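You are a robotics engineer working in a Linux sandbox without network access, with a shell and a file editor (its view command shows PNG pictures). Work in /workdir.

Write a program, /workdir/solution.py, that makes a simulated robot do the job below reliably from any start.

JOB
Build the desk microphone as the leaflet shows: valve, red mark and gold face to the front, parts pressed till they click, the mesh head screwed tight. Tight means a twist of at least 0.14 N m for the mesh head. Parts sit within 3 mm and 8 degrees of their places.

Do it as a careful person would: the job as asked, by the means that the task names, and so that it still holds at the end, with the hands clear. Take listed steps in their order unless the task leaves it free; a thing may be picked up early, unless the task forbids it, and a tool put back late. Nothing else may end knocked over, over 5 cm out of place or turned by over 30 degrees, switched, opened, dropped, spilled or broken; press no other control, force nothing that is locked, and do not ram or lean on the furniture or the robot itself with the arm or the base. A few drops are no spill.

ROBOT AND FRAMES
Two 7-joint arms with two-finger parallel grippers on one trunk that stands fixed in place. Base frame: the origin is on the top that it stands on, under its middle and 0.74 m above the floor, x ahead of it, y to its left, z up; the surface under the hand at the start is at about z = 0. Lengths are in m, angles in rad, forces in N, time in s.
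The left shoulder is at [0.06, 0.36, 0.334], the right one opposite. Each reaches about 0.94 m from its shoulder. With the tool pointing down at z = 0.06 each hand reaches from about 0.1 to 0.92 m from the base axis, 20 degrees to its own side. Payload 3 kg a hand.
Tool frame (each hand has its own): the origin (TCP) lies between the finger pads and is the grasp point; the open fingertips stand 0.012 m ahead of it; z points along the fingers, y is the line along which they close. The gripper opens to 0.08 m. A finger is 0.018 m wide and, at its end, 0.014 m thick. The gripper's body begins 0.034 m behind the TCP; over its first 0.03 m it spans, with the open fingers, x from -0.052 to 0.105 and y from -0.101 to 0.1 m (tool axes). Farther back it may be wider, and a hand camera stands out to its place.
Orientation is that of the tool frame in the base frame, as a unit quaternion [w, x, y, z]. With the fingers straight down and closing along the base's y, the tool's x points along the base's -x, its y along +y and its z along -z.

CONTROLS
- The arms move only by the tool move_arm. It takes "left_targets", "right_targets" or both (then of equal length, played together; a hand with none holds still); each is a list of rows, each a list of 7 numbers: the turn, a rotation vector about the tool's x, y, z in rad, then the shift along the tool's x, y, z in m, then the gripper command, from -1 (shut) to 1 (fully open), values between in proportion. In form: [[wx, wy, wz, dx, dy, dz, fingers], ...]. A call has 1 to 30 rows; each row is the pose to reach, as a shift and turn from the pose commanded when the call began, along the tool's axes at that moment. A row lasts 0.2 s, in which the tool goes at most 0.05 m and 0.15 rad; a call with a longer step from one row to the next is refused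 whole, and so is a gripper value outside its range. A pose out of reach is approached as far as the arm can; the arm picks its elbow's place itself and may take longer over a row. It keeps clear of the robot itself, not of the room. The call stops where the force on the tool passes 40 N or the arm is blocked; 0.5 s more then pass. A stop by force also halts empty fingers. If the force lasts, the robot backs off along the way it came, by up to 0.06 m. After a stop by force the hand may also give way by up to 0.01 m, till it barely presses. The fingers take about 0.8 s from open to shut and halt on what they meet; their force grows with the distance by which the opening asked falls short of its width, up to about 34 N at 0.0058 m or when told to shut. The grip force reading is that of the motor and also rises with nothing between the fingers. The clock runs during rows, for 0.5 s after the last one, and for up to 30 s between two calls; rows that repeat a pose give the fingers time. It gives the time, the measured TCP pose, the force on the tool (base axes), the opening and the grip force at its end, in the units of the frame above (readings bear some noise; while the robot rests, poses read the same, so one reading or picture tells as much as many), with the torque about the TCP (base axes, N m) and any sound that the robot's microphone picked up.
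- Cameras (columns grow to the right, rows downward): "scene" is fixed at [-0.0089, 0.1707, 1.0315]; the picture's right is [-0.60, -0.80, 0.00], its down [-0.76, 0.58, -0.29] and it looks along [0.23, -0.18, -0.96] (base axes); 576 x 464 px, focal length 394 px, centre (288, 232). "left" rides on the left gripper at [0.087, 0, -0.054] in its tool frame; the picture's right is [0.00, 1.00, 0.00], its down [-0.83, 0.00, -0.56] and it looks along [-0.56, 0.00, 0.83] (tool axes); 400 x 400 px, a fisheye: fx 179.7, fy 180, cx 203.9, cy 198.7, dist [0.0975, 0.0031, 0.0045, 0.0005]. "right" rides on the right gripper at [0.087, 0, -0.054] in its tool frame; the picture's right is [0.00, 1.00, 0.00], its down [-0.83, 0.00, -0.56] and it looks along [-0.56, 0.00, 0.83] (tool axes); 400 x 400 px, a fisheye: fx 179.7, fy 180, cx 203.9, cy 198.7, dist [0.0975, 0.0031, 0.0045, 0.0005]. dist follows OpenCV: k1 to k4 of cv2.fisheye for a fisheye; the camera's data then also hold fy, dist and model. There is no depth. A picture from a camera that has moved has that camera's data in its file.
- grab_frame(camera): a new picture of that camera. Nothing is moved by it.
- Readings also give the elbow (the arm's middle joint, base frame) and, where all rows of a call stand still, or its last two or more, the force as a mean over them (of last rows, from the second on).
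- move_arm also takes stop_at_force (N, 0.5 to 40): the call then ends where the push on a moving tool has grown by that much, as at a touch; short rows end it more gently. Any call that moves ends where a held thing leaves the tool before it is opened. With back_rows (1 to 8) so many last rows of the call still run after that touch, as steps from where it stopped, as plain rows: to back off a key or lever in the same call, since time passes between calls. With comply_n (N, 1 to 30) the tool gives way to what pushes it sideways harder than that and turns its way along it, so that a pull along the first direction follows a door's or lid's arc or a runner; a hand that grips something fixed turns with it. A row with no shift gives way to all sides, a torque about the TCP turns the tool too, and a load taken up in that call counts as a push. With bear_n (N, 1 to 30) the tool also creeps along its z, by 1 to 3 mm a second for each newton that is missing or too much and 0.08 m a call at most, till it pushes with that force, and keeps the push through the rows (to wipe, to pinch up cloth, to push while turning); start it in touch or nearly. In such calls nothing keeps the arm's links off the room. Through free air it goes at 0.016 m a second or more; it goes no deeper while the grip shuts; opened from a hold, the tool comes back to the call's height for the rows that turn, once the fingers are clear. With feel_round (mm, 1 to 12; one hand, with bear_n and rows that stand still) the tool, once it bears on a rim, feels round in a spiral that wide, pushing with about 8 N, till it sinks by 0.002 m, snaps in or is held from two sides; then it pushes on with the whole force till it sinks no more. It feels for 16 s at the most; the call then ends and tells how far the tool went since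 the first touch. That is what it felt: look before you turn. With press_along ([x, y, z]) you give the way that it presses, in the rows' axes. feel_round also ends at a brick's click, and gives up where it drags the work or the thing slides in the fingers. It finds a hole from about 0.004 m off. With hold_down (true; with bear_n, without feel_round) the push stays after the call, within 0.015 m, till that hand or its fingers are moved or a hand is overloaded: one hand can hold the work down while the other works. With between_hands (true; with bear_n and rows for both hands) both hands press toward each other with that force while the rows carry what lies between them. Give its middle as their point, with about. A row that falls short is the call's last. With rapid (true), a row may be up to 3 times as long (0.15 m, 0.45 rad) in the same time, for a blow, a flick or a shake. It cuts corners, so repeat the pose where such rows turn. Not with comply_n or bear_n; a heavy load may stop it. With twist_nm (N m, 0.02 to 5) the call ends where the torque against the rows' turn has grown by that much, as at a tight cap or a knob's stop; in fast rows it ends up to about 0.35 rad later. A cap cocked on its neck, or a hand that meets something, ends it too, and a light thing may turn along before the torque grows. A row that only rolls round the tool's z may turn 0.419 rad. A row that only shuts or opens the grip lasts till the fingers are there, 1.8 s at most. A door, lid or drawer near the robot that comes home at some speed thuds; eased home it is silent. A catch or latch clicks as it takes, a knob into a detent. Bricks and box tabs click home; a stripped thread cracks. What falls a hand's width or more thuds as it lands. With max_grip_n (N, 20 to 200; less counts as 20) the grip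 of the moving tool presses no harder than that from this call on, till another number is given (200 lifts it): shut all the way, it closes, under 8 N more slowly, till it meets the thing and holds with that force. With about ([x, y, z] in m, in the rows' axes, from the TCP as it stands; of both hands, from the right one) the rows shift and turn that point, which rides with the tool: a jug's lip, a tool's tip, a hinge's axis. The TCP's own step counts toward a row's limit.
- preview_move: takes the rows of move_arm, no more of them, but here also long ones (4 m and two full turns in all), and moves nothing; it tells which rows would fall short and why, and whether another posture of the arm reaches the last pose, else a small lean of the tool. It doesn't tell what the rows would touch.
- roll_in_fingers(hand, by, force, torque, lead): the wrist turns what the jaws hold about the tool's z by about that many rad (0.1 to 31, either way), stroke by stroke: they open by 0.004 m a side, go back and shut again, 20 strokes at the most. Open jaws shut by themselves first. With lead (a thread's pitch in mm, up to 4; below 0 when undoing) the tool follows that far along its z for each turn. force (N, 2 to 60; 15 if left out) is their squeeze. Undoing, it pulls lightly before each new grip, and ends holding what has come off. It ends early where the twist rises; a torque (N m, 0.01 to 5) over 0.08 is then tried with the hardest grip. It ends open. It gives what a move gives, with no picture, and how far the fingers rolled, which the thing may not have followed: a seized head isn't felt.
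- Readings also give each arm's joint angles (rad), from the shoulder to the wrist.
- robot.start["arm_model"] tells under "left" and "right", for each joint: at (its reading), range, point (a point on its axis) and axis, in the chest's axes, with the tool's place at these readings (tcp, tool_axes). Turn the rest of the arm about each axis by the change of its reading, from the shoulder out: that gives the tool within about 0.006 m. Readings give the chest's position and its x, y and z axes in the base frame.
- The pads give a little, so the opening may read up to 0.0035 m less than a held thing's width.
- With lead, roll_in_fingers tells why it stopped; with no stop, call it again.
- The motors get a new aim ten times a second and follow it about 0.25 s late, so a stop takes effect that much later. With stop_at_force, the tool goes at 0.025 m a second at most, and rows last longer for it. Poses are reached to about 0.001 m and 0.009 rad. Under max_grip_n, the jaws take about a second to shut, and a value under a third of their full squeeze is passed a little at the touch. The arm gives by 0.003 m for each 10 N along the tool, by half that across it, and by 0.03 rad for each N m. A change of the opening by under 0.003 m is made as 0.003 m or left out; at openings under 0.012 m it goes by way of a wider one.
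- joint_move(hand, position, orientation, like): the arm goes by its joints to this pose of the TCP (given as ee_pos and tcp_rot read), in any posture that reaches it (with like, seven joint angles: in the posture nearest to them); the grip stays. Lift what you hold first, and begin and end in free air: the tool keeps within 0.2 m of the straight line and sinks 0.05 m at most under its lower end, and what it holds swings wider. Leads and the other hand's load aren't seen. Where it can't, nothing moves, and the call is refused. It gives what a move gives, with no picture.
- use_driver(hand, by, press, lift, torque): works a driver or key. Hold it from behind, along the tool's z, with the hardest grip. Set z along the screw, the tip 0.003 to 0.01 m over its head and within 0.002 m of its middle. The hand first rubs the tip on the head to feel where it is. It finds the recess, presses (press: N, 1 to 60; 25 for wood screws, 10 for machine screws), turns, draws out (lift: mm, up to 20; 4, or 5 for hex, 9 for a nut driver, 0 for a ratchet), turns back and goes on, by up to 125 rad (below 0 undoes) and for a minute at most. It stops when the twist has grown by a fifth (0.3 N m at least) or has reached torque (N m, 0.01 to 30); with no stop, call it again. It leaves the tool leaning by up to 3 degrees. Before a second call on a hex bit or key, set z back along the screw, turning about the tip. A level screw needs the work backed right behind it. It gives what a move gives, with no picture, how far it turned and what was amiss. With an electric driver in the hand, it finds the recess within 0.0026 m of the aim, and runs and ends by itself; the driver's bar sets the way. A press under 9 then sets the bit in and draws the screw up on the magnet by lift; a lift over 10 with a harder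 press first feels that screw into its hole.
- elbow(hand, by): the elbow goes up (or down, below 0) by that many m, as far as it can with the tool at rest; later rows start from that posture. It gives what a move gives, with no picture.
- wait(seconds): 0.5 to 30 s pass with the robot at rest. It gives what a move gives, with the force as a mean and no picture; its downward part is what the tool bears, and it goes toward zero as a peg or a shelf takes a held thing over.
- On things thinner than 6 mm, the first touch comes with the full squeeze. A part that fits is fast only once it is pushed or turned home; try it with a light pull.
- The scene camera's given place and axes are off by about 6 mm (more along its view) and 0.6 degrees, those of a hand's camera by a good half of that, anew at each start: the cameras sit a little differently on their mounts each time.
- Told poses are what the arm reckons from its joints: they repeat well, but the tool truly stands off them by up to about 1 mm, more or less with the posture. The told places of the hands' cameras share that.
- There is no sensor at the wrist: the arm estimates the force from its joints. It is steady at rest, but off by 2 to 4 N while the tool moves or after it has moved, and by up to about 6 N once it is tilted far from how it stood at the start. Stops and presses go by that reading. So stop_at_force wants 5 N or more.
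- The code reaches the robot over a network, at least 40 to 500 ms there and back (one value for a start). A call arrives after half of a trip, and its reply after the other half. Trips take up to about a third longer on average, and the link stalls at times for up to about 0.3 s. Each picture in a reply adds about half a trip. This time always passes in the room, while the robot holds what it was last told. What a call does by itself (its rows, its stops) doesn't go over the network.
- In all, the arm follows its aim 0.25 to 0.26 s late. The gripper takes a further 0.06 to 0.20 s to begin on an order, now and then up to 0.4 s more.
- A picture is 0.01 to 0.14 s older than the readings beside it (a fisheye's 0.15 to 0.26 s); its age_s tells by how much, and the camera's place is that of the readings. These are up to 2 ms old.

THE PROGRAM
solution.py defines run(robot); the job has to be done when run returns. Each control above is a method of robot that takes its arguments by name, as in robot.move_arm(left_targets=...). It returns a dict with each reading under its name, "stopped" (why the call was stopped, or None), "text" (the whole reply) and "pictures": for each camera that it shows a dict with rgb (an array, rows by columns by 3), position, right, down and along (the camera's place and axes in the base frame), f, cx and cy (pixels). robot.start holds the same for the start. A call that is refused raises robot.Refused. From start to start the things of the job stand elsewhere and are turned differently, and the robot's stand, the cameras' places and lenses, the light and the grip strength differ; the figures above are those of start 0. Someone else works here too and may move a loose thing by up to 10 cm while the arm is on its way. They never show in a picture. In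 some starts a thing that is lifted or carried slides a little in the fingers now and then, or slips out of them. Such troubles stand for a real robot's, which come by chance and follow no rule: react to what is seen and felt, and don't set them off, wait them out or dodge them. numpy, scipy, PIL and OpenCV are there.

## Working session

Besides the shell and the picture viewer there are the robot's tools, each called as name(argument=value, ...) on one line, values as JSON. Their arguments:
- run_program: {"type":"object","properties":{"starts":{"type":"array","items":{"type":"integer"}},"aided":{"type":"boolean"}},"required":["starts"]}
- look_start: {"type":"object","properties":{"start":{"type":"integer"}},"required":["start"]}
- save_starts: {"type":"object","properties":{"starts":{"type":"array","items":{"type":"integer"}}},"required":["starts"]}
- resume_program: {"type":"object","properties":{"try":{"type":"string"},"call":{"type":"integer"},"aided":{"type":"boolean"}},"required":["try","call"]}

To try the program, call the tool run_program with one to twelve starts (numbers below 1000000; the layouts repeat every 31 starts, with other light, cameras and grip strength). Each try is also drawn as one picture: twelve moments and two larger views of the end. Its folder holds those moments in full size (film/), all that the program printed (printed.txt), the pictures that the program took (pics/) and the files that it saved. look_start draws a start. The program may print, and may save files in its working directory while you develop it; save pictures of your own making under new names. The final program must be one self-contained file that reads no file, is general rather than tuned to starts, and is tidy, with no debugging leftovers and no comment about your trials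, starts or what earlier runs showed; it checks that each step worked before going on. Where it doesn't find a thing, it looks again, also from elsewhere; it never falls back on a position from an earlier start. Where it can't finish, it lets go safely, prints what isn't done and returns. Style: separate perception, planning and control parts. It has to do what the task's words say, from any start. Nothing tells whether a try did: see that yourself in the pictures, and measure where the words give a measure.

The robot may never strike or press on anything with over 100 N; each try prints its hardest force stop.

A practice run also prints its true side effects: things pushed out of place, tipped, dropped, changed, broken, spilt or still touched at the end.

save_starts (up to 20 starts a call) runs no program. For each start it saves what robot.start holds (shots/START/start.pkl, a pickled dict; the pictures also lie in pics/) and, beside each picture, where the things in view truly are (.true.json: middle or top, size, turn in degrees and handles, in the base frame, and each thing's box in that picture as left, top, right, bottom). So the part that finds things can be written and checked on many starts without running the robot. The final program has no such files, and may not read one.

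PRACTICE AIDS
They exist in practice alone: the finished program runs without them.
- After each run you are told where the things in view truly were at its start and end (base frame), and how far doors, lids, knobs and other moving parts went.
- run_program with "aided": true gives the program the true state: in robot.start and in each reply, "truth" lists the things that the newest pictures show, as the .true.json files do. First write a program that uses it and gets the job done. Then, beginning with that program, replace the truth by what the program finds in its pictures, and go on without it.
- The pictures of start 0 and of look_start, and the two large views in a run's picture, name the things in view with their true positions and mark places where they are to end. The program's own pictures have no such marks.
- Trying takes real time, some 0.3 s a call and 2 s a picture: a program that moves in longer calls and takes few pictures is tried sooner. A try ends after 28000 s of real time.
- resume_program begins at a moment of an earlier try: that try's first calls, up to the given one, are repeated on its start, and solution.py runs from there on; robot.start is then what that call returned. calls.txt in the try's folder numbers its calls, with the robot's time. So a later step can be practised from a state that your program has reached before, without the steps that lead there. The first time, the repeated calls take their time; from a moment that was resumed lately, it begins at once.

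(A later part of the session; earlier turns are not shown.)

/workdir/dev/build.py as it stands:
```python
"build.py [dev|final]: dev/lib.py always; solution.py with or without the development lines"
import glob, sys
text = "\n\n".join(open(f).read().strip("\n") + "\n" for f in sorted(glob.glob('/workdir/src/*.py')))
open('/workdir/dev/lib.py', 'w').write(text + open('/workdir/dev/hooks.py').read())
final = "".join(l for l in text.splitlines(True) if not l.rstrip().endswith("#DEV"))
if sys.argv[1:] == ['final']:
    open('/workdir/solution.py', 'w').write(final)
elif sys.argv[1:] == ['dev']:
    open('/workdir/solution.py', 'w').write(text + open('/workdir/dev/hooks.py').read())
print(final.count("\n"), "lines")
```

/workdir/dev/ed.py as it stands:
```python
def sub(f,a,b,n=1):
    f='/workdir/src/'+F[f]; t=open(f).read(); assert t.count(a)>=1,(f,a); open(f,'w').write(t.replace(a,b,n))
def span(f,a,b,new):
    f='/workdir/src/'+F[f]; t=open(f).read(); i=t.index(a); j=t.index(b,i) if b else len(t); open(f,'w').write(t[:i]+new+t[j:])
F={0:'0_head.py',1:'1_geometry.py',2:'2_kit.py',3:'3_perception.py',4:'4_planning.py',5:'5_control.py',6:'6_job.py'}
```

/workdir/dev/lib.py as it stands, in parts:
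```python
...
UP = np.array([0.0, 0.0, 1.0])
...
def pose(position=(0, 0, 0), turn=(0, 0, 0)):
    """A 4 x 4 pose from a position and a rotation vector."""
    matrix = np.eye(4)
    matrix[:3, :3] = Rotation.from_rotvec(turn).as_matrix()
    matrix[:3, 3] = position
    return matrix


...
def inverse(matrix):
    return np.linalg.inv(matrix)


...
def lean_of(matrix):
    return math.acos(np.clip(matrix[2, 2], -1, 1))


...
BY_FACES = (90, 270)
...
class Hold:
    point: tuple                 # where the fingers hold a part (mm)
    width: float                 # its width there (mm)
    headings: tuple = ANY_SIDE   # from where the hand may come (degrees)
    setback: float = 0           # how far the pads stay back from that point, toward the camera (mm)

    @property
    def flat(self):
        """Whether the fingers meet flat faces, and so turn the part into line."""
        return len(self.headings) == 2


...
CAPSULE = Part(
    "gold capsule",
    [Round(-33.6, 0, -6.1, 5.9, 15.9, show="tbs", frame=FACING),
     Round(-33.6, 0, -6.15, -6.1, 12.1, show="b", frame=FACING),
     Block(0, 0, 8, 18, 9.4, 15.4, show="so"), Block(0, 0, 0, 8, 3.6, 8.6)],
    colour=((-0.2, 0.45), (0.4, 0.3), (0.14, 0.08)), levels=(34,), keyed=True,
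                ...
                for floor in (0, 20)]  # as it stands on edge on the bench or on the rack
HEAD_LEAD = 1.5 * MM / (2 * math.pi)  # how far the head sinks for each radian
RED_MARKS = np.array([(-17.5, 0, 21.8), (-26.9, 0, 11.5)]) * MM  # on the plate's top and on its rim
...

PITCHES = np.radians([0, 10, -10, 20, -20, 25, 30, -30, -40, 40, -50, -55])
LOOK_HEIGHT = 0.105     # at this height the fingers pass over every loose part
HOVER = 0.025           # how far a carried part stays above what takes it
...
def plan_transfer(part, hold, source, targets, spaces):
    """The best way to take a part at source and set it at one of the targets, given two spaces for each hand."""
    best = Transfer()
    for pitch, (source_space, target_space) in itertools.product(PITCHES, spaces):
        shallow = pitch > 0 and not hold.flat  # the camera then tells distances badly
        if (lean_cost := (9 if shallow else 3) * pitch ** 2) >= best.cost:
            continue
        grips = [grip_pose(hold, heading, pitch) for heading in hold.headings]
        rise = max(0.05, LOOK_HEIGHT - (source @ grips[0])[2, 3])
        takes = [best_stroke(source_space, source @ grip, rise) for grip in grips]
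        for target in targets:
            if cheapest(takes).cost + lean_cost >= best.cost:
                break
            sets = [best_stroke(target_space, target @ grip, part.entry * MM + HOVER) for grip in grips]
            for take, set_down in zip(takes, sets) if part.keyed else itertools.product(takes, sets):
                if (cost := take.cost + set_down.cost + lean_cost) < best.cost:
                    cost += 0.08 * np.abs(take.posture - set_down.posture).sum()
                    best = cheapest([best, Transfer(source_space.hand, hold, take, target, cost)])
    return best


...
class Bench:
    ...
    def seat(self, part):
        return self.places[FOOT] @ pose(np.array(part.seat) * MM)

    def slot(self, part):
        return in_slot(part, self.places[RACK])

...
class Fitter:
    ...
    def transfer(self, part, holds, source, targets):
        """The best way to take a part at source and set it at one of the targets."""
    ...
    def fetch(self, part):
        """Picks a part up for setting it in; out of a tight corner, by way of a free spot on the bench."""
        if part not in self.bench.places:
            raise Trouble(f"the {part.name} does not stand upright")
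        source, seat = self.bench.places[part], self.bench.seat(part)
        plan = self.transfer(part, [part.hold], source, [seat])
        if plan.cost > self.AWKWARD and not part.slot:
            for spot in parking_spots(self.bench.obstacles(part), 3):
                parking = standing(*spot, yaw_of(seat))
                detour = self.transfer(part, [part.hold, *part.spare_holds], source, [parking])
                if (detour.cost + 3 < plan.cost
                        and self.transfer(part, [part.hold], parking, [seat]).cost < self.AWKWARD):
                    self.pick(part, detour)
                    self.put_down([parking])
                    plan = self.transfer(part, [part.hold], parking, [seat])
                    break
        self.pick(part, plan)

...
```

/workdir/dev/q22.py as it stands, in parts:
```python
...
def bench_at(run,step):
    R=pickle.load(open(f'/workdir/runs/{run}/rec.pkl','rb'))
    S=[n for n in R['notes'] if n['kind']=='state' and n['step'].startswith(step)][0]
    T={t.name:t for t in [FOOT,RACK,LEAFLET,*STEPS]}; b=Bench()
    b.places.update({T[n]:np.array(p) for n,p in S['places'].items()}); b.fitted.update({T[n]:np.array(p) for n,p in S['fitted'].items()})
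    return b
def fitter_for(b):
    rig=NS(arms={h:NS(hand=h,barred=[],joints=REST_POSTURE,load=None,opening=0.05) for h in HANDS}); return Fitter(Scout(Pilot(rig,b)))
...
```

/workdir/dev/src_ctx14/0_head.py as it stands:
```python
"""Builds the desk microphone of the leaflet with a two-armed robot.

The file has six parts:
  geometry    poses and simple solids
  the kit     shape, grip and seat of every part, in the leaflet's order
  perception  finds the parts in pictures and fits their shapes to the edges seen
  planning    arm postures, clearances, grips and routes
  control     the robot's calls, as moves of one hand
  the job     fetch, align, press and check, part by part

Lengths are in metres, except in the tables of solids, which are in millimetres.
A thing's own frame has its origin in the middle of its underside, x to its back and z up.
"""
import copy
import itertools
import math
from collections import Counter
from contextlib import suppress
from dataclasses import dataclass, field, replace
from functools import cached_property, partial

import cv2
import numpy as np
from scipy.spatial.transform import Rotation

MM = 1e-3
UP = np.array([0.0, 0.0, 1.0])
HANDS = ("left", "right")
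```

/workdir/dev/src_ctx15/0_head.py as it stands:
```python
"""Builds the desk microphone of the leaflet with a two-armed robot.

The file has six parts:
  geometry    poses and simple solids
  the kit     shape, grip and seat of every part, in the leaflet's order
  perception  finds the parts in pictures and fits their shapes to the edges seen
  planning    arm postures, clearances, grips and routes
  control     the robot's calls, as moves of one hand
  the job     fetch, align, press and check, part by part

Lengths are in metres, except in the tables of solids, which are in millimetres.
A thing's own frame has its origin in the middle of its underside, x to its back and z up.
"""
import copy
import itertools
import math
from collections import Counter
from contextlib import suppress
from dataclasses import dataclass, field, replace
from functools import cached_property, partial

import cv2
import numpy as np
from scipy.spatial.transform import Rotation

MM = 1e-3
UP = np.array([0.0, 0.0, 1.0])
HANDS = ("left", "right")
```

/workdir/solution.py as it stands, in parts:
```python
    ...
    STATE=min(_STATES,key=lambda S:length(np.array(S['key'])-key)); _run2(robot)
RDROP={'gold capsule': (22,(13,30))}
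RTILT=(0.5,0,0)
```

```bash
cd /workdir && R=$(ls -d runs/* | tail -1); echo $R; dev/L $(basename $R) 190 | tail -50
```

```text
runs/092_start200
 0 0 ----- fit the gold capsule
 0 0 plan gold capsule left cost 3.26 pitch 25 [0.9 0.8 0.3 1.8 -0.1 0.3 -0.4] slack 4
 4 0 face [316.8 -330. 12.] [0. 0. -0.2] 0.49 41 [443.058 -293.597 201.177]
 7 0 racked [316.2 -329.2 12.] [0. 0. -0.2] 0.59 51
 11 0 racked [315.5 -329.4 12.] [-0. -0.1 -0.2] 0.72 58
 11 0 at grip [0.1 0.2 -0.2] [0. -0.1 -0.]
 12 491 gripped gap 11.6 31.90 [2.2, 2.4, 0.2]
 16 496 FAKE rdrop gold capsule [13. 30.]
 21 0 FAKE fell []
 21 0 TROUBLE dropped
 25 0 search gold capsule [324.2 -410.2 24.6] [-69.7 2.1 -3.6] 0.64 0.15 1
 28 0 search gold capsule [323.6 -411.9 24.] [-70.2 3.1 -4.6] 0.70 0.30 2
 28 0 TROUBLE neither hand can get at the gold capsule
 31 0 search gold capsule [329.4 -411.2 24.4] [-69.9 0.5 -0.5] 0.59 0.61 1
 36 0 search gold capsule [323.3 -411.3 24.1] [-69.9 5.6 -7.6] 0.56 0.64 1
 41 0 search gold capsule [326.1 -411.8 24.] [-70.1 2.6 -3.3] 0.75 0.52 2
 41 0 TROUBLE neither hand can get at the gold capsule
 48 0 search gold capsule [322.2 -410.4 24.5] [-69.7 5.6 -8.2] 0.67 0.25 1
 51 0 search gold capsule [323. -411. 24.2] [-69.9 4.8 -6.7] 0.71 0.31 2
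 51 0 TROUBLE neither hand can get at the gold capsule
 54 0 search gold capsule [329.4 -411.5 24.4] [-70. 0.2 -0.] 0.59 0.60 1
 59 0 search gold capsule [326.1 -412.1 24.2] [-70. 2.6 -3.3] 0.70 0.62 1
 64 0 search gold capsule [326.5 -411.9 24.1] [-70.2 2.2 -2.8] 0.81 0.62 2
 64 0 TROUBLE neither hand can get at the gold capsule
 71 0 search gold capsule [325.1 -410.8 24.5] [-69.8 1.4 -1.9] 0.66 0.25 1
 74 0 search gold capsule [323.7 -411.7 24.] [-70.1 3.5 -4.8] 0.64 0.34 2
 74 0 TROUBLE neither hand can get at the gold capsule
 77 0 search gold capsule [328.2 -411.6 24.4] [-69.9 1.2 -1.4] 0.59 0.60 1
 82 0 search gold capsule [326.5 -411.9 24.2] [-70. 2.6 -3.2] 0.59 0.63 1
 87 0 search gold capsule [326.9 -412. 24.] [-70.3 1.8 -2.] 0.80 0.64 2
 87 0 TROUBLE neither hand can get at the gold capsule
 94 0 search gold capsule [324.8 -410.7 24.5] [-69.8 1.2 -1.5] 0.65 0.26 1
 97 0 search gold capsule [322.8 -411.1 24.1] [-70. 4.8 -6.7] 0.69 0.34 2
 97 0 TROUBLE neither hand can get at the gold capsule
 97 0 GAVE UP neither hand can get at the gold capsule
 99 854 real 530 s, cpu 238 s
```

```bash
cd /workdir && sed -i "s/^RDROP={'gold capsule': (22,(13,30))}/RDROP={'gold capsule': (22,(13,-30))}/; s/^RTILT=(0.5,0,0)/RTILT=(-0.5,0,0)/" solution.py && tail -3 solution.py && cat >> solution.py <<'EOF'
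_persist=persist
def persist(step,*a,tries=3): return _persist(step,*a,tries=tries)
EOF
```

```text
    STATE=min(_STATES,key=lambda S:length(np.array(S['key'])-key)); _run2(robot)
RDROP={'gold capsule': (22,(13,-30))}
RTILT=(-0.5,0,0)
```

resume_program(try="091_start200", call=373)

```text
start 200: the program ran to its end; ended at 615 s after 45 calls; force stops 0; side effects: none; picture: runs/093_start200/film.png
truly, at the start (base frame, m): microphone foot middle [0.236, -0.082, 0.025], turned -88.0 degrees; damper ring middle [0.134, 0.077, 0.005], turned -62.0 degrees; green amplifier board middle [0.32, -0.21, 0.036], turned -90.0 degrees; body sleeve middle [0.112, 0.165, 0.035], turned -68.0 degrees; transformer can middle [0.347, 0.025, 0.016], turned -106.0 degrees; microphone frame middle [0.093, -0.09, 0.041], turned -65.0 degrees; glass valve middle [0.315, -0.275, 0.038], turned -90.0 degrees; head plate middle [0.202, -0.273, 0.011], turned -96.0 degrees; gold capsule middle [0.315, -0.33, 0.037], turned -90.0 degrees; mesh head middle [0.213, 0.172, 0.032], turned -118.0 degrees; cream knob middle [0.31, 0.082, 0.009], turned -122.0 degrees; cream knob middle [0.358, 0.182, 0.009], turned -98.0 degrees; pop screen middle [0.315, -0.405, 0.091], turned -90.0 degrees; microphone leaflet middle [0.552, -0.066, 0.133], turned -104.0 degrees
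truly, at the end (base frame, m): microphone foot middle [0.236, -0.081, 0.025], turned -88.0 degrees; damper ring middle [0.248, -0.081, 0.033], turned -58.0 degrees; body sleeve middle [0.247, -0.081, 0.091], turned -81.0 degrees; transformer can middle [0.272, -0.026, 0.045], turned -118.0 degrees; microphone frame middle [0.248, -0.081, 0.079], turned -88.0 degrees; head plate middle [0.248, -0.081, 0.131], turned -88.0 degrees; gold capsule middle [0.328, -0.274, 0.033], turned -90.0 degrees; mesh head middle [0.213, 0.172, 0.032], turned -118.0 degrees; cream knob middle [0.31, 0.082, 0.009], turned -122.0 degrees; cream knob middle [0.358, 0.182, 0.009], turned -98.0 degrees; pop screen middle [0.315, -0.405, 0.091], turned -90.0 degrees
Trying again: dropped.
Trying again: neither hand can get at the gold capsule.
Stopped: neither hand can get at the gold capsule. Not done: fit the gold capsule.
```

```bash
cd /workdir && R=$(ls -d runs/* | tail -1); echo $R; dev/L $(basename $R) 190 | tail -50
```

```text
runs/093_start200
 0 0 ----- fit the gold capsule
 0 0 plan gold capsule left cost 3.26 pitch 25 [0.9 0.8 0.3 1.8 -0.1 0.3 -0.4] slack 4
 4 0 face [316.4 -330.6 12.] [0. 0. -0.2] 0.45 41 [442.36 -293.696 200.873]
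 7 0 racked [315.8 -329.3 12.] [-0. -0. -0.2] 0.42 48
 11 0 racked [315.5 -329.3 12.] [-0. -0. -0.2] 0.73 58
 11 0 at grip [0.3 0.3 0.2] [0.1 0.1 0.1]
 12 491 gripped gap 11.6 32.30 [1.7, 2.5, -0.5]
 16 496 ~ move_arm the left wrist leant on something, up to 5 N
 16 496 FAKE rdrop gold capsule [13. -30.]
 21 0 FAKE fell []
 21 0 TROUBLE dropped
 31 0 search gold capsule [326.3 -257.9 4.5] [69.9 -0.4 -0.6] 0.50 0.75 0
 34 0 search gold capsule [330.6 -251.5 23.9] [70.3 -3.1 -4.8] 0.64 0.71 1
 37 0 search gold capsule [330.9 -248.8 22.7] [71.2 -2.9 -5.6] 0.62 0.69 2
 37 0 TROUBLE neither hand can get at the gold capsule
 40 0 search gold capsule [315.6 -267.6 4.6] [69.8 0.4 0.4] 0.68 0.81 1
 43 0 search gold capsule [331.1 -248.3 23.6] [70.5 -2.3 -2.9] 0.62 0.68 2
 43 0 TROUBLE neither hand can get at the gold capsule
 43 0 GAVE UP neither hand can get at the gold capsule
 45 615 real 196 s, cpu 88 s
```

```bash
cd /workdir/dev && cat > e.py <<'EOF'
from ed import *
sub(2,'''    setback: float = 0           # how far the pads stay back from that point, toward the camera (mm)
''','''    setback: float = 0           # how far the pads stay back from that point, toward the camera (mm)
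    pitches: tuple = (0, 10, -10, 20, -20, 25, 30, -30, -40, 40, -50, -55)  # how the hand may lean (degrees)
''')
sub(2,'HEAD_LEAD =','''ON_EDGE_HOLD = Hold((0, 0, 36), 12, BY_FACES, pitches=(40, -40, 50, -50, 60, -60, 70, -70, 80, -80))
HEAD_LEAD =''')
sub(4,'''PITCHES = np.radians([0, 10, -10, 20, -20, 25, 30, -30, -40, 40, -50, -55])
''','')
sub(4,'itertools.product(PITCHES, spaces)','itertools.product(np.radians(hold.pitches), spaces)')
sub(6,'''        plan = self.transfer(part, [part.hold], source, [seat])
        if plan.cost > self.AWKWARD and not''','''        on_edge = part is CAPSULE and lean_of(source) > 0.9
        plan = self.transfer(part, [ON_EDGE_HOLD if on_edge else part.hold], source, [seat])
        if plan.cost > self.AWKWARD and not''')
EOF
python e.py && python build.py && grep -n PITCHES ../src/*.py; cat > q32.py <<'EOF'
from q22 import *
def one(a):
    run,dx,dy,z,side=a; b=bench_at(run,'fit the gold capsule'); slot=b.slot(CAPSULE)
    src=pose((slot[0,3]+dx,slot[1,3]+dy,z+0.016),(side*1.22,0,0))@pose(-UP*0.0336); b.places[CAPSULE]=src; f=fitter_for(b)
    p=f.transfer(CAPSULE,[ON_EDGE_HOLD],src,[b.seat(CAPSULE)])
    s='%s cost %.1f'%(a,p.cost)
    if p.hand: s+=' %s take pitch %.0f'%(p.hand,-math.degrees(math.asin(p.take.low[2,0])))+' setlean %.0f'%math.degrees(math.acos(-(p.target@inverse(src)@p.take.low)[2,2]))
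    return s
if __name__=='__main__':
    with mp.Pool(2) as P:
        for s in P.map(one,[(r,*c,side) for r in ('091_start200','091_start203') for c in ((0.014,0.033,0.02),(0.013,0.05,0.02),(0,-0.02,0.02),(0,0.09,0.02),(-0.045,0.05,0)) for side in (1,-1)]): print(s)
EOF
time python q32.py
```

```text
2504 lines
('091_start200', 0.014, 0.033, 0.02, 1) cost 8.4 left take pitch 0 setlean 70
('091_start200', 0.014, 0.033, 0.02, -1) cost 3.9 left take pitch 30 setlean 40
('091_start200', 0.013, 0.05, 0.02, 1) cost 7.8 left take pitch -10 setlean 60
('091_start200', 0.013, 0.05, 0.02, -1) cost 4.0 left take pitch 30 setlean 40
('091_start200', 0, -0.02, 0.02, 1) cost inf
('091_start200', 0, -0.02, 0.02, -1) cost inf
('091_start200', 0, 0.09, 0.02, 1) cost 5.5 left take pitch -20 setlean 50
('091_start200', 0, 0.09, 0.02, -1) cost 4.8 left take pitch 20 setlean 50
('091_start200', -0.045, 0.05, 0, 1) cost inf
('091_start200', -0.045, 0.05, 0, -1) cost inf
('091_start203', 0.014, 0.033, 0.02, 1) cost 9.8 left take pitch 10 setlean 80
('091_start203', 0.014, 0.033, 0.02, -1) cost 3.7 left take pitch 30 setlean 40
('091_start203', 0.013, 0.05, 0.02, 1) cost 7.9 left take pitch -10 setlean 60
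('091_start203', 0.013, 0.05, 0.02, -1) cost 3.8 left take pitch 30 setlean 40
('091_start203', 0, -0.02, 0.02, 1) cost inf
('091_start203', 0, -0.02, 0.02, -1) cost inf
('091_start203', 0, 0.09, 0.02, 1) cost 5.4 left take pitch -20 setlean 50
('091_start203', 0, 0.09, 0.02, -1) cost 4.5 left take pitch -30 setlean 40
('091_start203', -0.045, 0.05, 0, 1) cost inf
('091_start203', -0.045, 0.05, 0, -1) cost inf
real	0m2.024s
user	0m2.904s
sys	0m0.254s
```

```bash
cd /workdir && python dev/resume.py 'fit the gold capsule' 1 091_start200; cat >> solution.py <<'EOF'
RDROP={'gold capsule': (22,(13,-30))}
RTILT=(-0.5,0,0)
_persist=persist
def persist(step,*a,tries=3): return _persist(step,*a,tries=tries)
EOF
```

```text
091_start200 call 373 time 476.4 ['373 476.4 s wait']
```

resume_program(try="091_start200", call=373)

```text
start 200: the program ran to its end; ended at 643 s after 98 calls; force stops 0; side effects: none; picture: runs/094_start200/film.png
truly, at the start (base frame, m): microphone foot middle [0.236, -0.082, 0.025], turned -88.0 degrees; damper ring middle [0.134, 0.077, 0.005], turned -62.0 degrees; green amplifier board middle [0.32, -0.21, 0.036], turned -90.0 degrees; body sleeve middle [0.112, 0.165, 0.035], turned -68.0 degrees; transformer can middle [0.347, 0.025, 0.016], turned -106.0 degrees; microphone frame middle [0.093, -0.09, 0.041], turned -65.0 degrees; glass valve middle [0.315, -0.275, 0.038], turned -90.0 degrees; head plate middle [0.202, -0.273, 0.011], turned -96.0 degrees; gold capsule middle [0.315, -0.33, 0.037], turned -90.0 degrees; mesh head middle [0.213, 0.172, 0.032], turned -118.0 degrees; cream knob middle [0.31, 0.082, 0.009], turned -122.0 degrees; cream knob middle [0.358, 0.182, 0.009], turned -98.0 degrees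; pop screen middle [0.315, -0.405, 0.091], turned -90.0 degrees; microphone leaflet middle [0.552, -0.066, 0.133], turned -104.0 degrees
truly, at the end (base frame, m): microphone foot middle [0.236, -0.081, 0.025], turned -88.0 degrees; damper ring middle [0.248, -0.081, 0.033], turned -58.0 degrees; body sleeve middle [0.247, -0.081, 0.091], turned -81.0 degrees; transformer can middle [0.272, -0.026, 0.045], turned -118.0 degrees; microphone frame middle [0.248, -0.081, 0.079], turned -88.0 degrees; head plate middle [0.247, -0.081, 0.131], turned -89.0 degrees; gold capsule middle [0.247, -0.081, 0.158], turned -88.0 degrees; mesh head middle [0.213, 0.172, 0.032], turned -118.0 degrees; cream knob middle [0.31, 0.082, 0.009], turned -122.0 degrees; cream knob middle [0.358, 0.182, 0.009], turned -98.0 degrees; pop screen middle [0.315, -0.405, 0.091], turned -90.0 degrees
Trying again: dropped.
The microphone is built.
```

```bash
cd /workdir && R=$(ls -d runs/* | tail -1); echo $R; dev/L $(basename $R) 190 | tail -n +9
```

```text
runs/094_start200
 16 496 FAKE rdrop gold capsule [13. -30.]
 17 498 ~ move_arm the left wrist leant on something, up to 6 N
 21 0 FAKE fell []
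 21 0 TROUBLE dropped
 31 0 search gold capsule [334. -247.5 24.5] [69.8 -3.8 -5.4] 0.65 0.65 0
 34 0 search gold capsule [333. -248.8 24.7] [69.6 -3. -4.2] 0.54 0.68 1
 37 0 search gold capsule [331.8 -248.6 24.4] [70.1 -0.4 0.7] 0.64 0.65 2
 37 0 plan gold capsule left cost 8.01 pitch -10 [1.1 0.8 0.1 1.4 -0.1 1.1 -0.3] slack 4
 41 0 face [331.7 -248.7 24.2] [70.1 -0.4 0.7] 0.72 56 [202.193 -279.954 190.668]
 44 0 racked [332.5 -248.7 24.2] [70.1 -0.4 0.7] 0.56 41
 48 0 racked [332.1 -248.8 24.] [70.1 -0.3 0.8] 0.69 53
 48 0 at grip [0.1 0.5 -0.1] [-0.3 -0.1 0.]
 49 592 gripped gap 11.6 32.20 [0.2, 0.6, 0.1]
 55 0 TRUE SLIDE None
 55 0 held [0.7 -0. 0.4] [-0. 0. 0.] 0.41 slid [0. -0. 0.] [0. 0. -0.] 0.41
 59 0 TRUE SLIDE None
 59 0 held [-1.1 0.3 -1.] [0. -0. 0.] 0.54 slid [0. -0. 0.] [-0. -0. -0.] 0.54
 59 0 check foot [235.9 -81.5 0.] [0. 0. 2.2] 0.79 48
 59 0 base head plate [-0.2 -0.4 0.] [0. 0. 0.] 0.69 112
 62 0 TRUE SLIDE None
 62 0 held [-1. 0.3 -1.] [0. -0. 0.] 0.50 slid [0. 0. 0.] [-0. -0. 0.] 0.50
 62 0 check foot [235.9 -81.7 0.] [0. 0. 2.1] 0.81 59
 62 0 base head plate [-0. -0.6 0.] [0. 0. 0.] 0.48 72
 63 607 before [0.3 -0.1 0.2] [0.1 -0.2 0.2]
 65 609 ~ move_arm STOP 3 (left hand): 
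 65 609 touch 7.2 [1.7, 4.4, -0.5] [0.12 -0.206]
 67 611 borne 6.5 [-0.6, 5.2, 7.0] [0.22 0.394]
 71 616 ~ move_arm STOP 7 (left hand): 
 71 616 gauge 0.1 [2.2, 3.0, 2.2]
 76 621 ~ move_arm STOP 3 (left hand): 
 76 621 touch 6.7 [1.6, 2.3, 1.7] [-0.08 0.194]
 78 622 borne 6.6 [-1.9, 6.9, 16.4] [0.12 0.194]
 84 629 ~ move_arm STOP 7 (left hand): 
 84 629 touch 1.3 [1.5, 2.3, 0.7] [-0.28 0.794]
 91 634 ~ move_arm heard: snap
 91 634 press 1.2:-0,4,11 1.2:0,4,11 1.2:1,2,10 1.0:-1,4,16 1.0:0,3,16 1.0:0,3,16 0.2:1,3,16
 96 0 after [-0.314 -0.57 0.236] 0.75 59
 98 643 real 237 s, cpu 64 s
```

```bash
cd /workdir && python dev/build.py final && cp solution.py dev/final_d.py && awk 'length>120' solution.py; grep -n "log(\|note(\|fake_\|DEV\|truth" solution.py; python -m pyflakes solution.py 2>/dev/null | head; python -c "import ast;ast.parse(open('solution.py').read())"
```

```text
2504 lines
527:        red, green, blue = cv2.split(np.log(cv2.GaussianBlur(self.rgb, (0, 0), 0.8) + 0.03))
```

run_program(starts=[205,206,207,208,209,210,211,212,213,214,215,216])

```text
start 205: the program ran to its end; ended at 1001 s after 803 calls; force stops 0; side effects: none; picture: runs/095_start205/film.png
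truly, at the start (base frame, m): microphone foot middle [0.302, -0.034, 0.025], turned -91.0 degrees; damper ring middle [0.171, -0.014, 0.005], turned -122.0 degrees; green amplifier board middle [0.32, -0.21, 0.036], turned -90.0 degrees; body sleeve middle [0.101, 0.136, 0.035], turned -127.0 degrees; transformer can middle [0.332, 0.115, 0.016], turned -92.0 degrees; microphone frame middle [0.206, -0.208, 0.041], turned -79.0 degrees; glass valve middle [0.315, -0.275, 0.038], turned -90.0 degrees; head plate middle [0.109, -0.211, 0.011], turned -61.0 degrees; gold capsule middle [0.315, -0.33, 0.037], turned -90.0 degrees; mesh head middle [0.238, 0.178, 0.032], turned -94.0 degrees; cream knob middle [0.375, 0.16, 0.009], turned -119.0 degrees; cream knob middle [0.353, 0.225, 0.009], turned -99.0 degrees; pop screen middle [0.315, -0.405, 0.091], turned -90.0 degrees; microphone leaflet middle [0.568, 0.134, 0.133], turned -89.0 degrees
truly, at the end (base frame, m): microphone foot middle [0.302, -0.034, 0.025], turned -91.0 degrees; damper ring middle [0.313, -0.034, 0.033], turned -108.0 degrees; body sleeve middle [0.314, -0.034, 0.091], turned -128.0 degrees; transformer can middle [0.341, 0.019, 0.045], turned -93.0 degrees; microphone frame middle [0.314, -0.034, 0.079], turned -91.0 degrees; head plate middle [0.314, -0.034, 0.131], turned -90.0 degrees; mesh head middle [0.314, -0.034, 0.167], turned -110.0 degrees; cream knob middle [0.262, -0.088, 0.039], turned -150.0 degrees; cream knob middle [0.263, 0.02, 0.039], turned -100.0 degrees; pop screen middle [0.255, -0.034, 0.115], turned -91.0 degrees
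The mesh head is tight: it bore 0.18 N m.
The microphone is built.

start 206: the program ran to its end; ended at 1197 s after 860 calls; force stops 0; side effects: none; picture: runs/095_start206/film.png
truly, at the start (base frame, m): microphone foot middle [0.239, -0.06, 0.025], turned -74.0 degrees; damper ring middle [0.186, 0.08, 0.005], turned -92.0 degrees; green amplifier board middle [0.32, -0.21, 0.036], turned -90.0 degrees; body sleeve middle [0.143, 0.203, 0.035], turned -99.0 degrees; transformer can middle [0.332, 0.064, 0.016], turned -86.0 degrees; microphone frame middle [0.131, -0.197, 0.041], turned -82.0 degrees; glass valve middle [0.315, -0.275, 0.038], turned -90.0 degrees; head plate middle [0.263, -0.326, 0.011], turned -90.0 degrees; gold capsule middle [0.315, -0.33, 0.037], turned -90.0 degrees; mesh head middle [0.228, 0.173, 0.032], turned -120.0 degrees; cream knob middle [0.267, 0.1, 0.009], turned -100.0 degrees; cream knob middle [0.176, 0.261, 0.009], turned -84.0 degrees; pop screen middle [0.315, -0.405, 0.091], turned -90.0 degrees; microphone leaflet middle [0.545, 0.046, 0.133], turned -87.0 degrees
truly, at the end (base frame, m): microphone foot middle [0.239, -0.06, 0.025], turned -74.0 degrees; damper ring middle [0.25, -0.057, 0.033], turned -106.0 degrees; body sleeve middle [0.251, -0.057, 0.091], turned -128.0 degrees; transformer can middle [0.261, 0.003, 0.045], turned -100.0 degrees; microphone frame middle [0.251, -0.056, 0.079], turned -74.0 degrees; head plate middle [0.252, -0.057, 0.131], turned -77.0 degrees; mesh head middle [0.252, -0.057, 0.167], turned -137.0 degrees; cream knob middle [0.186, -0.019, 0.039], turned -70.0 degrees; cream knob middle [0.216, -0.123, 0.039], turned -69.0 degrees; pop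 screen middle [0.194, -0.073, 0.115], turned -74.0 degrees
The mesh head is tight: it bore 0.21 N m.
The microphone is built.

start 207: the program ran to its end; ended at 220 s after 133 calls; force stops 1, the hardest at 40 N; side effects: none; picture: runs/095_start207/film.png
truly, at the start (base frame, m): microphone foot middle [0.219, -0.074, 0.025], turned -99.0 degrees; damper ring middle [0.24, 0.057, 0.005], turned -90.0 degrees; green amplifier board middle [0.32, -0.21, 0.036], turned -90.0 degrees; body sleeve middle [0.102, 0.19, 0.035], turned -105.0 degrees; transformer can middle [0.361, 0.052, 0.016], turned -115.0 degrees; microphone frame middle [0.194, -0.212, 0.041], turned -56.0 degrees; glass valve middle [0.315, -0.275, 0.038], turned -90.0 degrees; head plate middle [0.234, -0.325, 0.011], turned -62.0 degrees; gold capsule middle [0.315, -0.33, 0.037], turned -90.0 degrees; mesh head middle [0.201, 0.185, 0.032], turned -79.0 degrees; cream knob middle [0.309, 0.051, 0.009], turned -106.0 degrees; cream knob middle [0.272, 0.163, 0.009], turned -125.0 degrees; pop screen middle [0.315, -0.405, 0.091], turned -90.0 degrees; microphone leaflet middle [0.548, -0.016, 0.133], turned -103.0 degrees
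truly, at the end (base frame, m): microphone foot middle [0.219, -0.074, 0.025], turned -99.0 degrees; damper ring middle [0.23, -0.075, 0.033], turned -98.0 degrees; green amplifier board middle [0.32, -0.21, 0.036], turned -90.0 degrees; body sleeve middle [0.102, 0.19, 0.035], turned -105.0 degrees; transformer can middle [0.287, -0.015, 0.045], turned -103.0 degrees; microphone frame middle [0.194, -0.212, 0.041], turned -56.0 degrees; glass valve middle [0.315, -0.275, 0.038], turned -90.0 degrees; head plate middle [0.234, -0.325, 0.011], turned -62.0 degrees; gold capsule middle [0.315, -0.33, 0.037], turned -90.0 degrees; mesh head middle [0.201, 0.185, 0.032], turned -79.0 degrees; cream knob middle [0.309, 0.051, 0.009], turned -106.0 degrees; cream knob middle [0.272, 0.163, 0.009], turned -125.0 degrees; pop screen middle [0.315, -0.405, 0.091], turned -90.0 degrees
Trying again: the left arm did not get through: the held thing left the tool.
Trying again: the right arm did not get through: the robot refused the move.
Trying again: the right arm did not get through: the robot refused the move.
Trying again: the right arm did not get through: the robot refused the move.
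Trying again: the right arm did not get through: the robot refused the move.
Trying again: the right arm did not get through: the robot refused the move.
Trying again: the right arm did not get through: the robot refused the move.
Stopped: the right arm did not get through: the robot refused the move. Not done: fit the transformer can, fit the frame, fit the green board, fit the glass valve, fit the body sleeve, fit the head plate, fit the gold capsule, fit the mesh head, screw the mesh head tight, fit the left knob, fit the right knob, fit the pop screen.
Trying again: the right arm did not get through: the robot refused the move.
Trying again: the right arm did not get through: the robot refused the move.

start 208: the program ran to its end; ended at 1198 s after 911 calls; force stops 0; side effects: none; picture: runs/095_start208/film.png
truly, at the start (base frame, m): microphone foot middle [0.302, -0.056, 0.025], turned -94.0 degrees; damper ring middle [0.138, -0.026, 0.005], turned -121.0 degrees; green amplifier board middle [0.32, -0.21, 0.036], turned -90.0 degrees; body sleeve middle [0.202, 0.293, 0.035], turned -115.0 degrees; transformer can middle [0.416, 0.052, 0.016], turned -104.0 degrees; microphone frame middle [0.118, -0.185, 0.041], turned -118.0 degrees; glass valve middle [0.315, -0.275, 0.038], turned -90.0 degrees; head plate middle [0.195, -0.286, 0.011], turned -110.0 degrees; gold capsule middle [0.315, -0.33, 0.037], turned -90.0 degrees; mesh head middle [0.179, 0.201, 0.032], turned -72.0 degrees; cream knob middle [0.322, 0.069, 0.009], turned -101.0 degrees; cream knob middle [0.356, 0.243, 0.009], turned -110.0 degrees; pop screen middle [0.315, -0.405, 0.091], turned -90.0 degrees; microphone leaflet middle [0.584, 0.027,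 0.133], turned -88.0 degrees
truly, at the end (base frame, m): microphone foot middle [0.302, -0.056, 0.025], turned -94.0 degrees; damper ring middle [0.315, -0.057, 0.033], turned -109.0 degrees; body sleeve middle [0.315, -0.057, 0.091], turned -120.0 degrees; transformer can middle [0.344, -0.005, 0.045], turned -124.0 degrees; microphone frame middle [0.314, -0.057, 0.079], turned -94.0 degrees; head plate middle [0.314, -0.057, 0.131], turned -96.0 degrees; mesh head middle [0.314, -0.057, 0.167], turned -91.0 degrees; cream knob middle [0.266, 0.001, 0.039], turned -105.0 degrees; cream knob middle [0.259, -0.107, 0.039], turned -157.0 degrees; pop screen middle [0.255, -0.052, 0.115], turned -94.0 degrees
The mesh head is tight: it bore 0.22 N m.
The microphone is built.

start 209: the program ran to its end; ended at 1226 s after 591 calls; force stops 0; side effects: none; picture: runs/095_start209/film.png
truly, at the start (base frame, m): microphone foot middle [0.237, -0.061, 0.025], turned -95.0 degrees; damper ring middle [0.218, 0.067, 0.005], turned -105.0 degrees; green amplifier board middle [0.32, -0.21, 0.036], turned -90.0 degrees; body sleeve middle [0.215, 0.268, 0.035], turned -70.0 degrees; transformer can middle [0.311, 0.098, 0.016], turned -67.0 degrees; microphone frame middle [0.132, -0.207, 0.041], turned -77.0 degrees; glass valve middle [0.315, -0.275, 0.038], turned -90.0 degrees; head plate middle [0.24, -0.279, 0.011], turned -113.0 degrees; gold capsule middle [0.315, -0.33, 0.037], turned -90.0 degrees; mesh head middle [0.189, 0.181, 0.032], turned -112.0 degrees; cream knob middle [0.288, 0.149, 0.009], turned -86.0 degrees; cream knob middle [0.309, 0.239, 0.009], turned -64.0 degrees; pop screen middle [0.315, -0.405, 0.091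], turned -90.0 degrees; microphone leaflet middle [0.527, 0.12, 0.133], turned -105.0 degrees
truly, at the end (base frame, m): microphone foot middle [0.237, -0.061, 0.025], turned -95.0 degrees; damper ring middle [0.249, -0.062, 0.033], turned -124.0 degrees; green amplifier board middle [0.258, -0.063, 0.089], turned -95.0 degrees; body sleeve middle [0.373, 0.063, 0.027], turned -64.0 degrees; transformer can middle [0.28, -0.011, 0.045], turned -72.0 degrees; microphone frame middle [0.249, -0.062, 0.079], turned -96.0 degrees; glass valve middle [0.237, -0.061, 0.085], turned -64.0 degrees; head plate middle [0.24, -0.279, 0.011], turned -113.0 degrees; gold capsule middle [0.315, -0.33, 0.037], turned -90.0 degrees; mesh head middle [0.189, 0.181, 0.032], turned -112.0 degrees; cream knob middle [0.294, 0.133, 0.009], turned -70.0 degrees; cream knob middle [0.271, 0.37, 0.009], turned -45.0 degrees; pop screen middle [0.315, -0.405, 0.091], turned -90.0 degrees
Trying again: the right arm did not get through: the held thing left the tool.
Trying again: not to be seen: right knob.
Trying again: not to be seen: right knob.
Stopped: nowhere to be found: right knob. Not done: fit the body sleeve, fit the head plate, fit the gold capsule, fit the mesh head, screw the mesh head tight, fit the left knob, fit the right knob, fit the pop screen.

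start 210: the program ran to its end; ended at 1131 s after 859 calls; force stops 0; side effects: none; picture: runs/095_start210/film.png
truly, at the start (base frame, m): microphone foot middle [0.279, -0.06, 0.025], turned -79.0 degrees; damper ring middle [0.244, 0.133, 0.005], turned -90.0 degrees; green amplifier board middle [0.32, -0.21, 0.036], turned -90.0 degrees; body sleeve middle [0.11, 0.131, 0.035], turned -88.0 degrees; transformer can middle [0.331, 0.07, 0.016], turned -106.0 degrees; microphone frame middle [0.108, -0.092, 0.041], turned -103.0 degrees; glass valve middle [0.315, -0.275, 0.038], turned -90.0 degrees; head plate middle [0.209, -0.207, 0.011], turned -60.0 degrees; gold capsule middle [0.315, -0.33, 0.037], turned -90.0 degrees; mesh head middle [0.241, 0.205, 0.032], turned -85.0 degrees; cream knob middle [0.256, 0.077, 0.009], turned -115.0 degrees; cream knob middle [0.338, 0.178, 0.009], turned -98.0 degrees; pop screen middle [0.315, -0.405, 0.091], turned -90.0 degrees; microphone leaflet middle [0.526, 0.081, 0.133], turned -103.0 degrees
truly, at the end (base frame, m): microphone foot middle [0.279, -0.059, 0.025], turned -78.0 degrees; damper ring middle [0.291, -0.056, 0.033], turned -4.0 degrees; body sleeve middle [0.291, -0.057, 0.091], turned -91.0 degrees; transformer can middle [0.305, 0.002, 0.045], turned -109.0 degrees; microphone frame middle [0.291, -0.057, 0.079], turned -79.0 degrees; head plate middle [0.291, -0.057, 0.131], turned -79.0 degrees; mesh head middle [0.291, -0.057, 0.167], turned -103.0 degrees; cream knob middle [0.251, -0.12, 0.039], turned 45.0 degrees; cream knob middle [0.229, -0.014, 0.039], turned -72.0 degrees; pop screen middle [0.233, -0.069, 0.115], turned -78.0 degrees
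Trying again: the mesh head has slid in the fingers.
The mesh head is tight: it bore 0.31 N m.
Trying again: the right knob has slid in the fingers.
The microphone is built.

start 211: the program ran to its end; ended at 1132 s after 890 calls; force stops 0; side effects: none; picture: runs/095_start211/film.png
truly, at the start (base frame, m): microphone foot middle [0.265, -0.094, 0.025], turned -84.0 degrees; damper ring middle [0.093, -0.064, 0.005], turned -88.0 degrees; green amplifier board middle [0.32, -0.26, 0.036], turned -90.0 degrees; body sleeve middle [0.173, 0.254, 0.035], turned -122.0 degrees; transformer can middle [0.432, -0.089, 0.016], turned -79.0 degrees; microphone frame middle [0.098, -0.224, 0.041], turned -108.0 degrees; glass valve middle [0.315, -0.325, 0.038], turned -90.0 degrees; head plate middle [0.197, -0.348, 0.011], turned -92.0 degrees; gold capsule middle [0.315, -0.38, 0.037], turned -90.0 degrees; mesh head middle [0.114, 0.048, 0.032], turned -95.0 degrees; cream knob middle [0.295, 0.06, 0.009], turned -98.0 degrees; cream knob middle [0.244, 0.19, 0.009], turned -72.0 degrees; pop screen middle [0.315, -0.455, 0.091], turned -90.0 degrees; microphone leaflet middle [0.589, -0.058, 0.133], turned -95.0 degrees
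truly, at the end (base frame, m): microphone foot middle [0.265, -0.094, 0.025], turned -84.0 degrees; damper ring middle [0.276, -0.092, 0.033], turned -51.0 degrees; body sleeve middle [0.277, -0.093, 0.091], turned -42.0 degrees; transformer can middle [0.297, -0.037, 0.045], turned -58.0 degrees; microphone frame middle [0.276, -0.093, 0.079], turned -83.0 degrees; head plate middle [0.276, -0.093, 0.131], turned -83.0 degrees; mesh head middle [0.276, -0.093, 0.167], turned -89.0 degrees; cream knob middle [0.219, -0.045, 0.039], turned -91.0 degrees; cream knob middle [0.231, -0.152, 0.039], turned -111.0 degrees; pop screen middle [0.218, -0.099, 0.115], turned -84.0 degrees
Trying again: the left arm did not get through: the robot refused the move.
The mesh head is tight: it bore 0.21 N m.
The microphone is built.

start 212: the program ran to its end; ended at 1244 s after 813 calls; force stops 0; side effects: none; picture: runs/095_start212/film.png
truly, at the start (base frame, m): microphone foot middle [0.248, -0.068, 0.025], turned -104.0 degrees; damper ring middle [0.117, -0.025, 0.005], turned -96.0 degrees; green amplifier board middle [0.32, -0.21, 0.036], turned -90.0 degrees; body sleeve middle [0.137, 0.144, 0.035], turned -69.0 degrees; transformer can middle [0.32, 0.08, 0.016], turned -92.0 degrees; microphone frame middle [0.246, -0.21, 0.041], turned -93.0 degrees; glass valve middle [0.315, -0.275, 0.038], turned -90.0 degrees; head plate middle [0.152, -0.229, 0.011], turned -71.0 degrees; gold capsule middle [0.315, -0.33, 0.037], turned -90.0 degrees; mesh head middle [0.234, 0.181, 0.032], turned -86.0 degrees; cream knob middle [0.199, 0.12, 0.009], turned -89.0 degrees; cream knob middle [0.254, 0.113, 0.009], turned -107.0 degrees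; pop screen middle [0.315, -0.405, 0.091], turned -90.0 degrees; microphone leaflet middle [0.489, 0.052, 0.133], turned -86.0 degrees
truly, at the end (base frame, m): microphone foot middle [0.248, -0.068, 0.025], turned -104.0 degrees; damper ring middle [0.26, -0.071, 0.033], turned -66.0 degrees; body sleeve middle [0.26, -0.071, 0.091], turned -99.0 degrees; transformer can middle [0.299, -0.025, 0.045], turned -92.0 degrees; microphone frame middle [0.26, -0.071, 0.079], turned -104.0 degrees; head plate middle [0.26, -0.071, 0.131], turned -104.0 degrees; mesh head middle [0.26, -0.071, 0.167], turned -100.0 degrees; cream knob middle [0.223, -0.006, 0.039], turned -128.0 degrees; cream knob middle [0.196, -0.111, 0.039], turned -152.0 degrees; pop screen middle [0.203, -0.056, 0.115], turned -104.0 degrees
The mesh head is tight: it bore 0.17 N m.
Trying again: no longer in its place: left knob.
The microphone is built.

start 213: the program ran to its end; ended at 1063 s after 807 calls; force stops 0; side effects: none; picture: runs/095_start213/film.png
truly, at the start (base frame, m): microphone foot middle [0.266, -0.073, 0.025], turned -100.0 degrees; damper ring middle [0.141, 0.089, 0.005], turned -69.0 degrees; green amplifier board middle [0.32, -0.21, 0.036], turned -90.0 degrees; body sleeve middle [0.129, 0.181, 0.035], turned -63.0 degrees; transformer can middle [0.312, 0.059, 0.016], turned -101.0 degrees; microphone frame middle [0.116, -0.079, 0.041], turned -64.0 degrees; glass valve middle [0.315, -0.275, 0.038], turned -90.0 degrees; head plate middle [0.178, -0.259, 0.011], turned -114.0 degrees; gold capsule middle [0.315, -0.33, 0.037], turned -90.0 degrees; mesh head middle [0.212, 0.174, 0.032], turned -101.0 degrees; cream knob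 middle [0.238, 0.108, 0.009], turned -76.0 degrees; cream knob middle [0.377, 0.139, 0.009], turned -59.0 degrees; pop screen middle [0.315, -0.405, 0.091], turned -90.0 degrees; microphone leaflet middle [0.573, -0.052, 0.133], turned -78.0 degrees
truly, at the end (base frame, m): microphone foot middle [0.266, -0.074, 0.025], turned -101.0 degrees; damper ring middle [0.277, -0.076, 0.033], turned 131.0 degrees; body sleeve middle [0.277, -0.076, 0.091], turned -120.0 degrees; transformer can middle [0.313, -0.027, 0.045], turned -127.0 degrees; microphone frame middle [0.277, -0.076, 0.079], turned -101.0 degrees; head plate middle [0.277, -0.076, 0.131], turned -101.0 degrees; mesh head middle [0.277, -0.076, 0.167], turned -127.0 degrees; cream knob middle [0.236, -0.013, 0.039], turned -86.0 degrees; cream knob middle [0.216, -0.119, 0.039], turned -115.0 degrees; pop screen middle [0.219, -0.065, 0.115], turned -100.0 degrees
Trying again: no longer in its place: body sleeve.
The mesh head is tight: it bore 0.25 N m.
The microphone is built.

start 214: the program ran to its end; ended at 989 s after 788 calls; force stops 0; side effects: none; picture: runs/095_start214/film.png
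truly, at the start (base frame, m): microphone foot middle [0.24, -0.055, 0.025], turned -85.0 degrees; damper ring middle [0.115, 0.057, 0.005], turned -121.0 degrees; green amplifier board middle [0.32, -0.21, 0.036], turned -90.0 degrees; body sleeve middle [0.098, 0.149, 0.035], turned -73.0 degrees; transformer can middle [0.377, 0.035, 0.016], turned -111.0 degrees; microphone frame middle [0.242, -0.192, 0.041], turned -104.0 degrees; glass valve middle [0.315, -0.275, 0.038], turned -90.0 degrees; head plate middle [0.193, -0.316, 0.011], turned -121.0 degrees; gold capsule middle [0.315, -0.33, 0.037], turned -90.0 degrees; mesh head middle [0.237, 0.164, 0.032], turned -93.0 degrees; cream knob middle [0.336, 0.134, 0.009], turned -80.0 degrees; cream knob middle [0.307, 0.203, 0.009], turned -71.0 degrees; pop screen middle [0.315, -0.405, 0.091], turned -90.0 degrees; microphone leaflet middle [0.545, -0.019, 0.133], turned -84.0 degrees
truly, at the end (base frame, m): microphone foot middle [0.24, -0.055, 0.025], turned -85.0 degrees; damper ring middle [0.253, -0.053, 0.033], turned -41.0 degrees; body sleeve middle [0.252, -0.054, 0.091], turned -128.0 degrees; transformer can middle [0.273, 0.003, 0.045], turned -135.0 degrees; microphone frame middle [0.252, -0.054, 0.079], turned -84.0 degrees; head plate middle [0.252, -0.054, 0.131], turned -84.0 degrees; mesh head middle [0.252, -0.054, 0.167], turned -103.0 degrees; cream knob middle [0.195, -0.005, 0.039], turned -58.0 degrees; cream knob middle [0.206, -0.112, 0.039], turned -82.0 degrees; pop screen middle [0.194, -0.059, 0.115], turned -84.0 degrees
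The mesh head is tight: it bore 0.18 N m.
The microphone is built.

start 215: the program ran to its end; ended at 1115 s after 883 calls; force stops 0; side effects: none; picture: runs/095_start215/film.png
truly, at the start (base frame, m): microphone foot middle [0.28, -0.053, 0.025], turned -94.0 degrees; damper ring middle [0.106, 0.054, 0.005], turned -82.0 degrees; green amplifier board middle [0.32, -0.21, 0.036], turned -90.0 degrees; body sleeve middle [0.296, 0.316, 0.035], turned -77.0 degrees; transformer can middle [0.317, 0.063, 0.016], turned -76.0 degrees; microphone frame middle [0.158, -0.119, 0.041], turned -100.0 degrees; glass valve middle [0.315, -0.275, 0.038], turned -90.0 degrees; head plate middle [0.108, -0.231, 0.011], turned -110.0 degrees; gold capsule middle [0.315, -0.33, 0.037], turned -90.0 degrees; mesh head middle [0.22, 0.215, 0.032], turned -111.0 degrees; cream knob middle [0.37, 0.081, 0.009], turned -113.0 degrees; cream knob middle [0.293, 0.194, 0.009], turned -99.0 degrees; pop screen middle [0.315, -0.405, 0.091], turned -90.0 degrees; microphone leaflet middle [0.544, -0.095, 0.133], turned -101.0 degrees
truly, at the end (base frame, m): microphone foot middle [0.28, -0.053, 0.025], turned -94.0 degrees; damper ring middle [0.292, -0.053, 0.033], turned -86.0 degrees; body sleeve middle [0.292, -0.054, 0.091], turned -37.0 degrees; transformer can middle [0.322, -0.002, 0.045], turned -81.0 degrees; microphone frame middle [0.292, -0.054, 0.079], turned -94.0 degrees; head plate middle [0.292, -0.054, 0.131], turned -95.0 degrees; mesh head middle [0.292, -0.054, 0.167], turned -131.0 degrees; cream knob middle [0.245, 0.004, 0.039], turned -98.0 degrees; cream knob middle [0.236, -0.103, 0.039], turned -133.0 degrees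; pop screen middle [0.233, -0.049, 0.115], turned -95.0 degrees
The mesh head is tight: it bore 0.39 N m.
The microphone is built.

start 216: the program ran to its end; ended at 1221 s after 764 calls; force stops 0; side effects: none; picture: runs/095_start216/film.png
truly, at the start (base frame, m): microphone foot middle [0.252, -0.067, 0.025], turned -72.0 degrees; damper ring middle [0.101, 0.026, 0.005], turned -62.0 degrees; green amplifier board middle [0.32, -0.21, 0.036], turned -90.0 degrees; body sleeve middle [0.218, 0.285, 0.035], turned -98.0 degrees; transformer can middle [0.403, 0.057, 0.016], turned -103.0 degrees; microphone frame middle [0.154, -0.22, 0.041], turned -71.0 degrees; glass valve middle [0.315, -0.275, 0.038], turned -90.0 degrees; head plate middle [0.251, -0.292, 0.011], turned -70.0 degrees; gold capsule middle [0.315, -0.33, 0.037], turned -90.0 degrees; mesh head middle [0.21, 0.177, 0.032], turned -69.0 degrees; cream knob middle [0.282, 0.163, 0.009], turned -90.0 degrees; cream knob middle [0.396, 0.169, 0.009], turned -58.0 degrees; pop screen middle [0.315, -0.405, 0.091], turned -90.0 degrees; microphone leaflet middle [0.554, 0.01, 0.133], turned -91.0 degrees
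truly, at the end (base frame, m): microphone foot middle [0.252, -0.067, 0.025], turned -72.0 degrees; damper ring middle [0.263, -0.063, 0.033], turned -44.0 degrees; body sleeve middle [0.263, -0.064, 0.091], turned -139.0 degrees; transformer can middle [0.271, -0.004, 0.045], turned -130.0 degrees; microphone frame middle [0.264, -0.063, 0.079], turned -72.0 degrees; head plate middle [0.264, -0.063, 0.131], turned -73.0 degrees; mesh head middle [0.264, -0.063, 0.167], turned -81.0 degrees; cream knob middle [0.231, -0.131, 0.039], turned -132.0 degrees; cream knob middle [0.197, -0.028, 0.039], turned -85.0 degrees; pop screen middle [0.207, -0.082, 0.115], turned -72.0 degrees
The mesh head is tight: it bore 0.20 N m.
The microphone is built.
```

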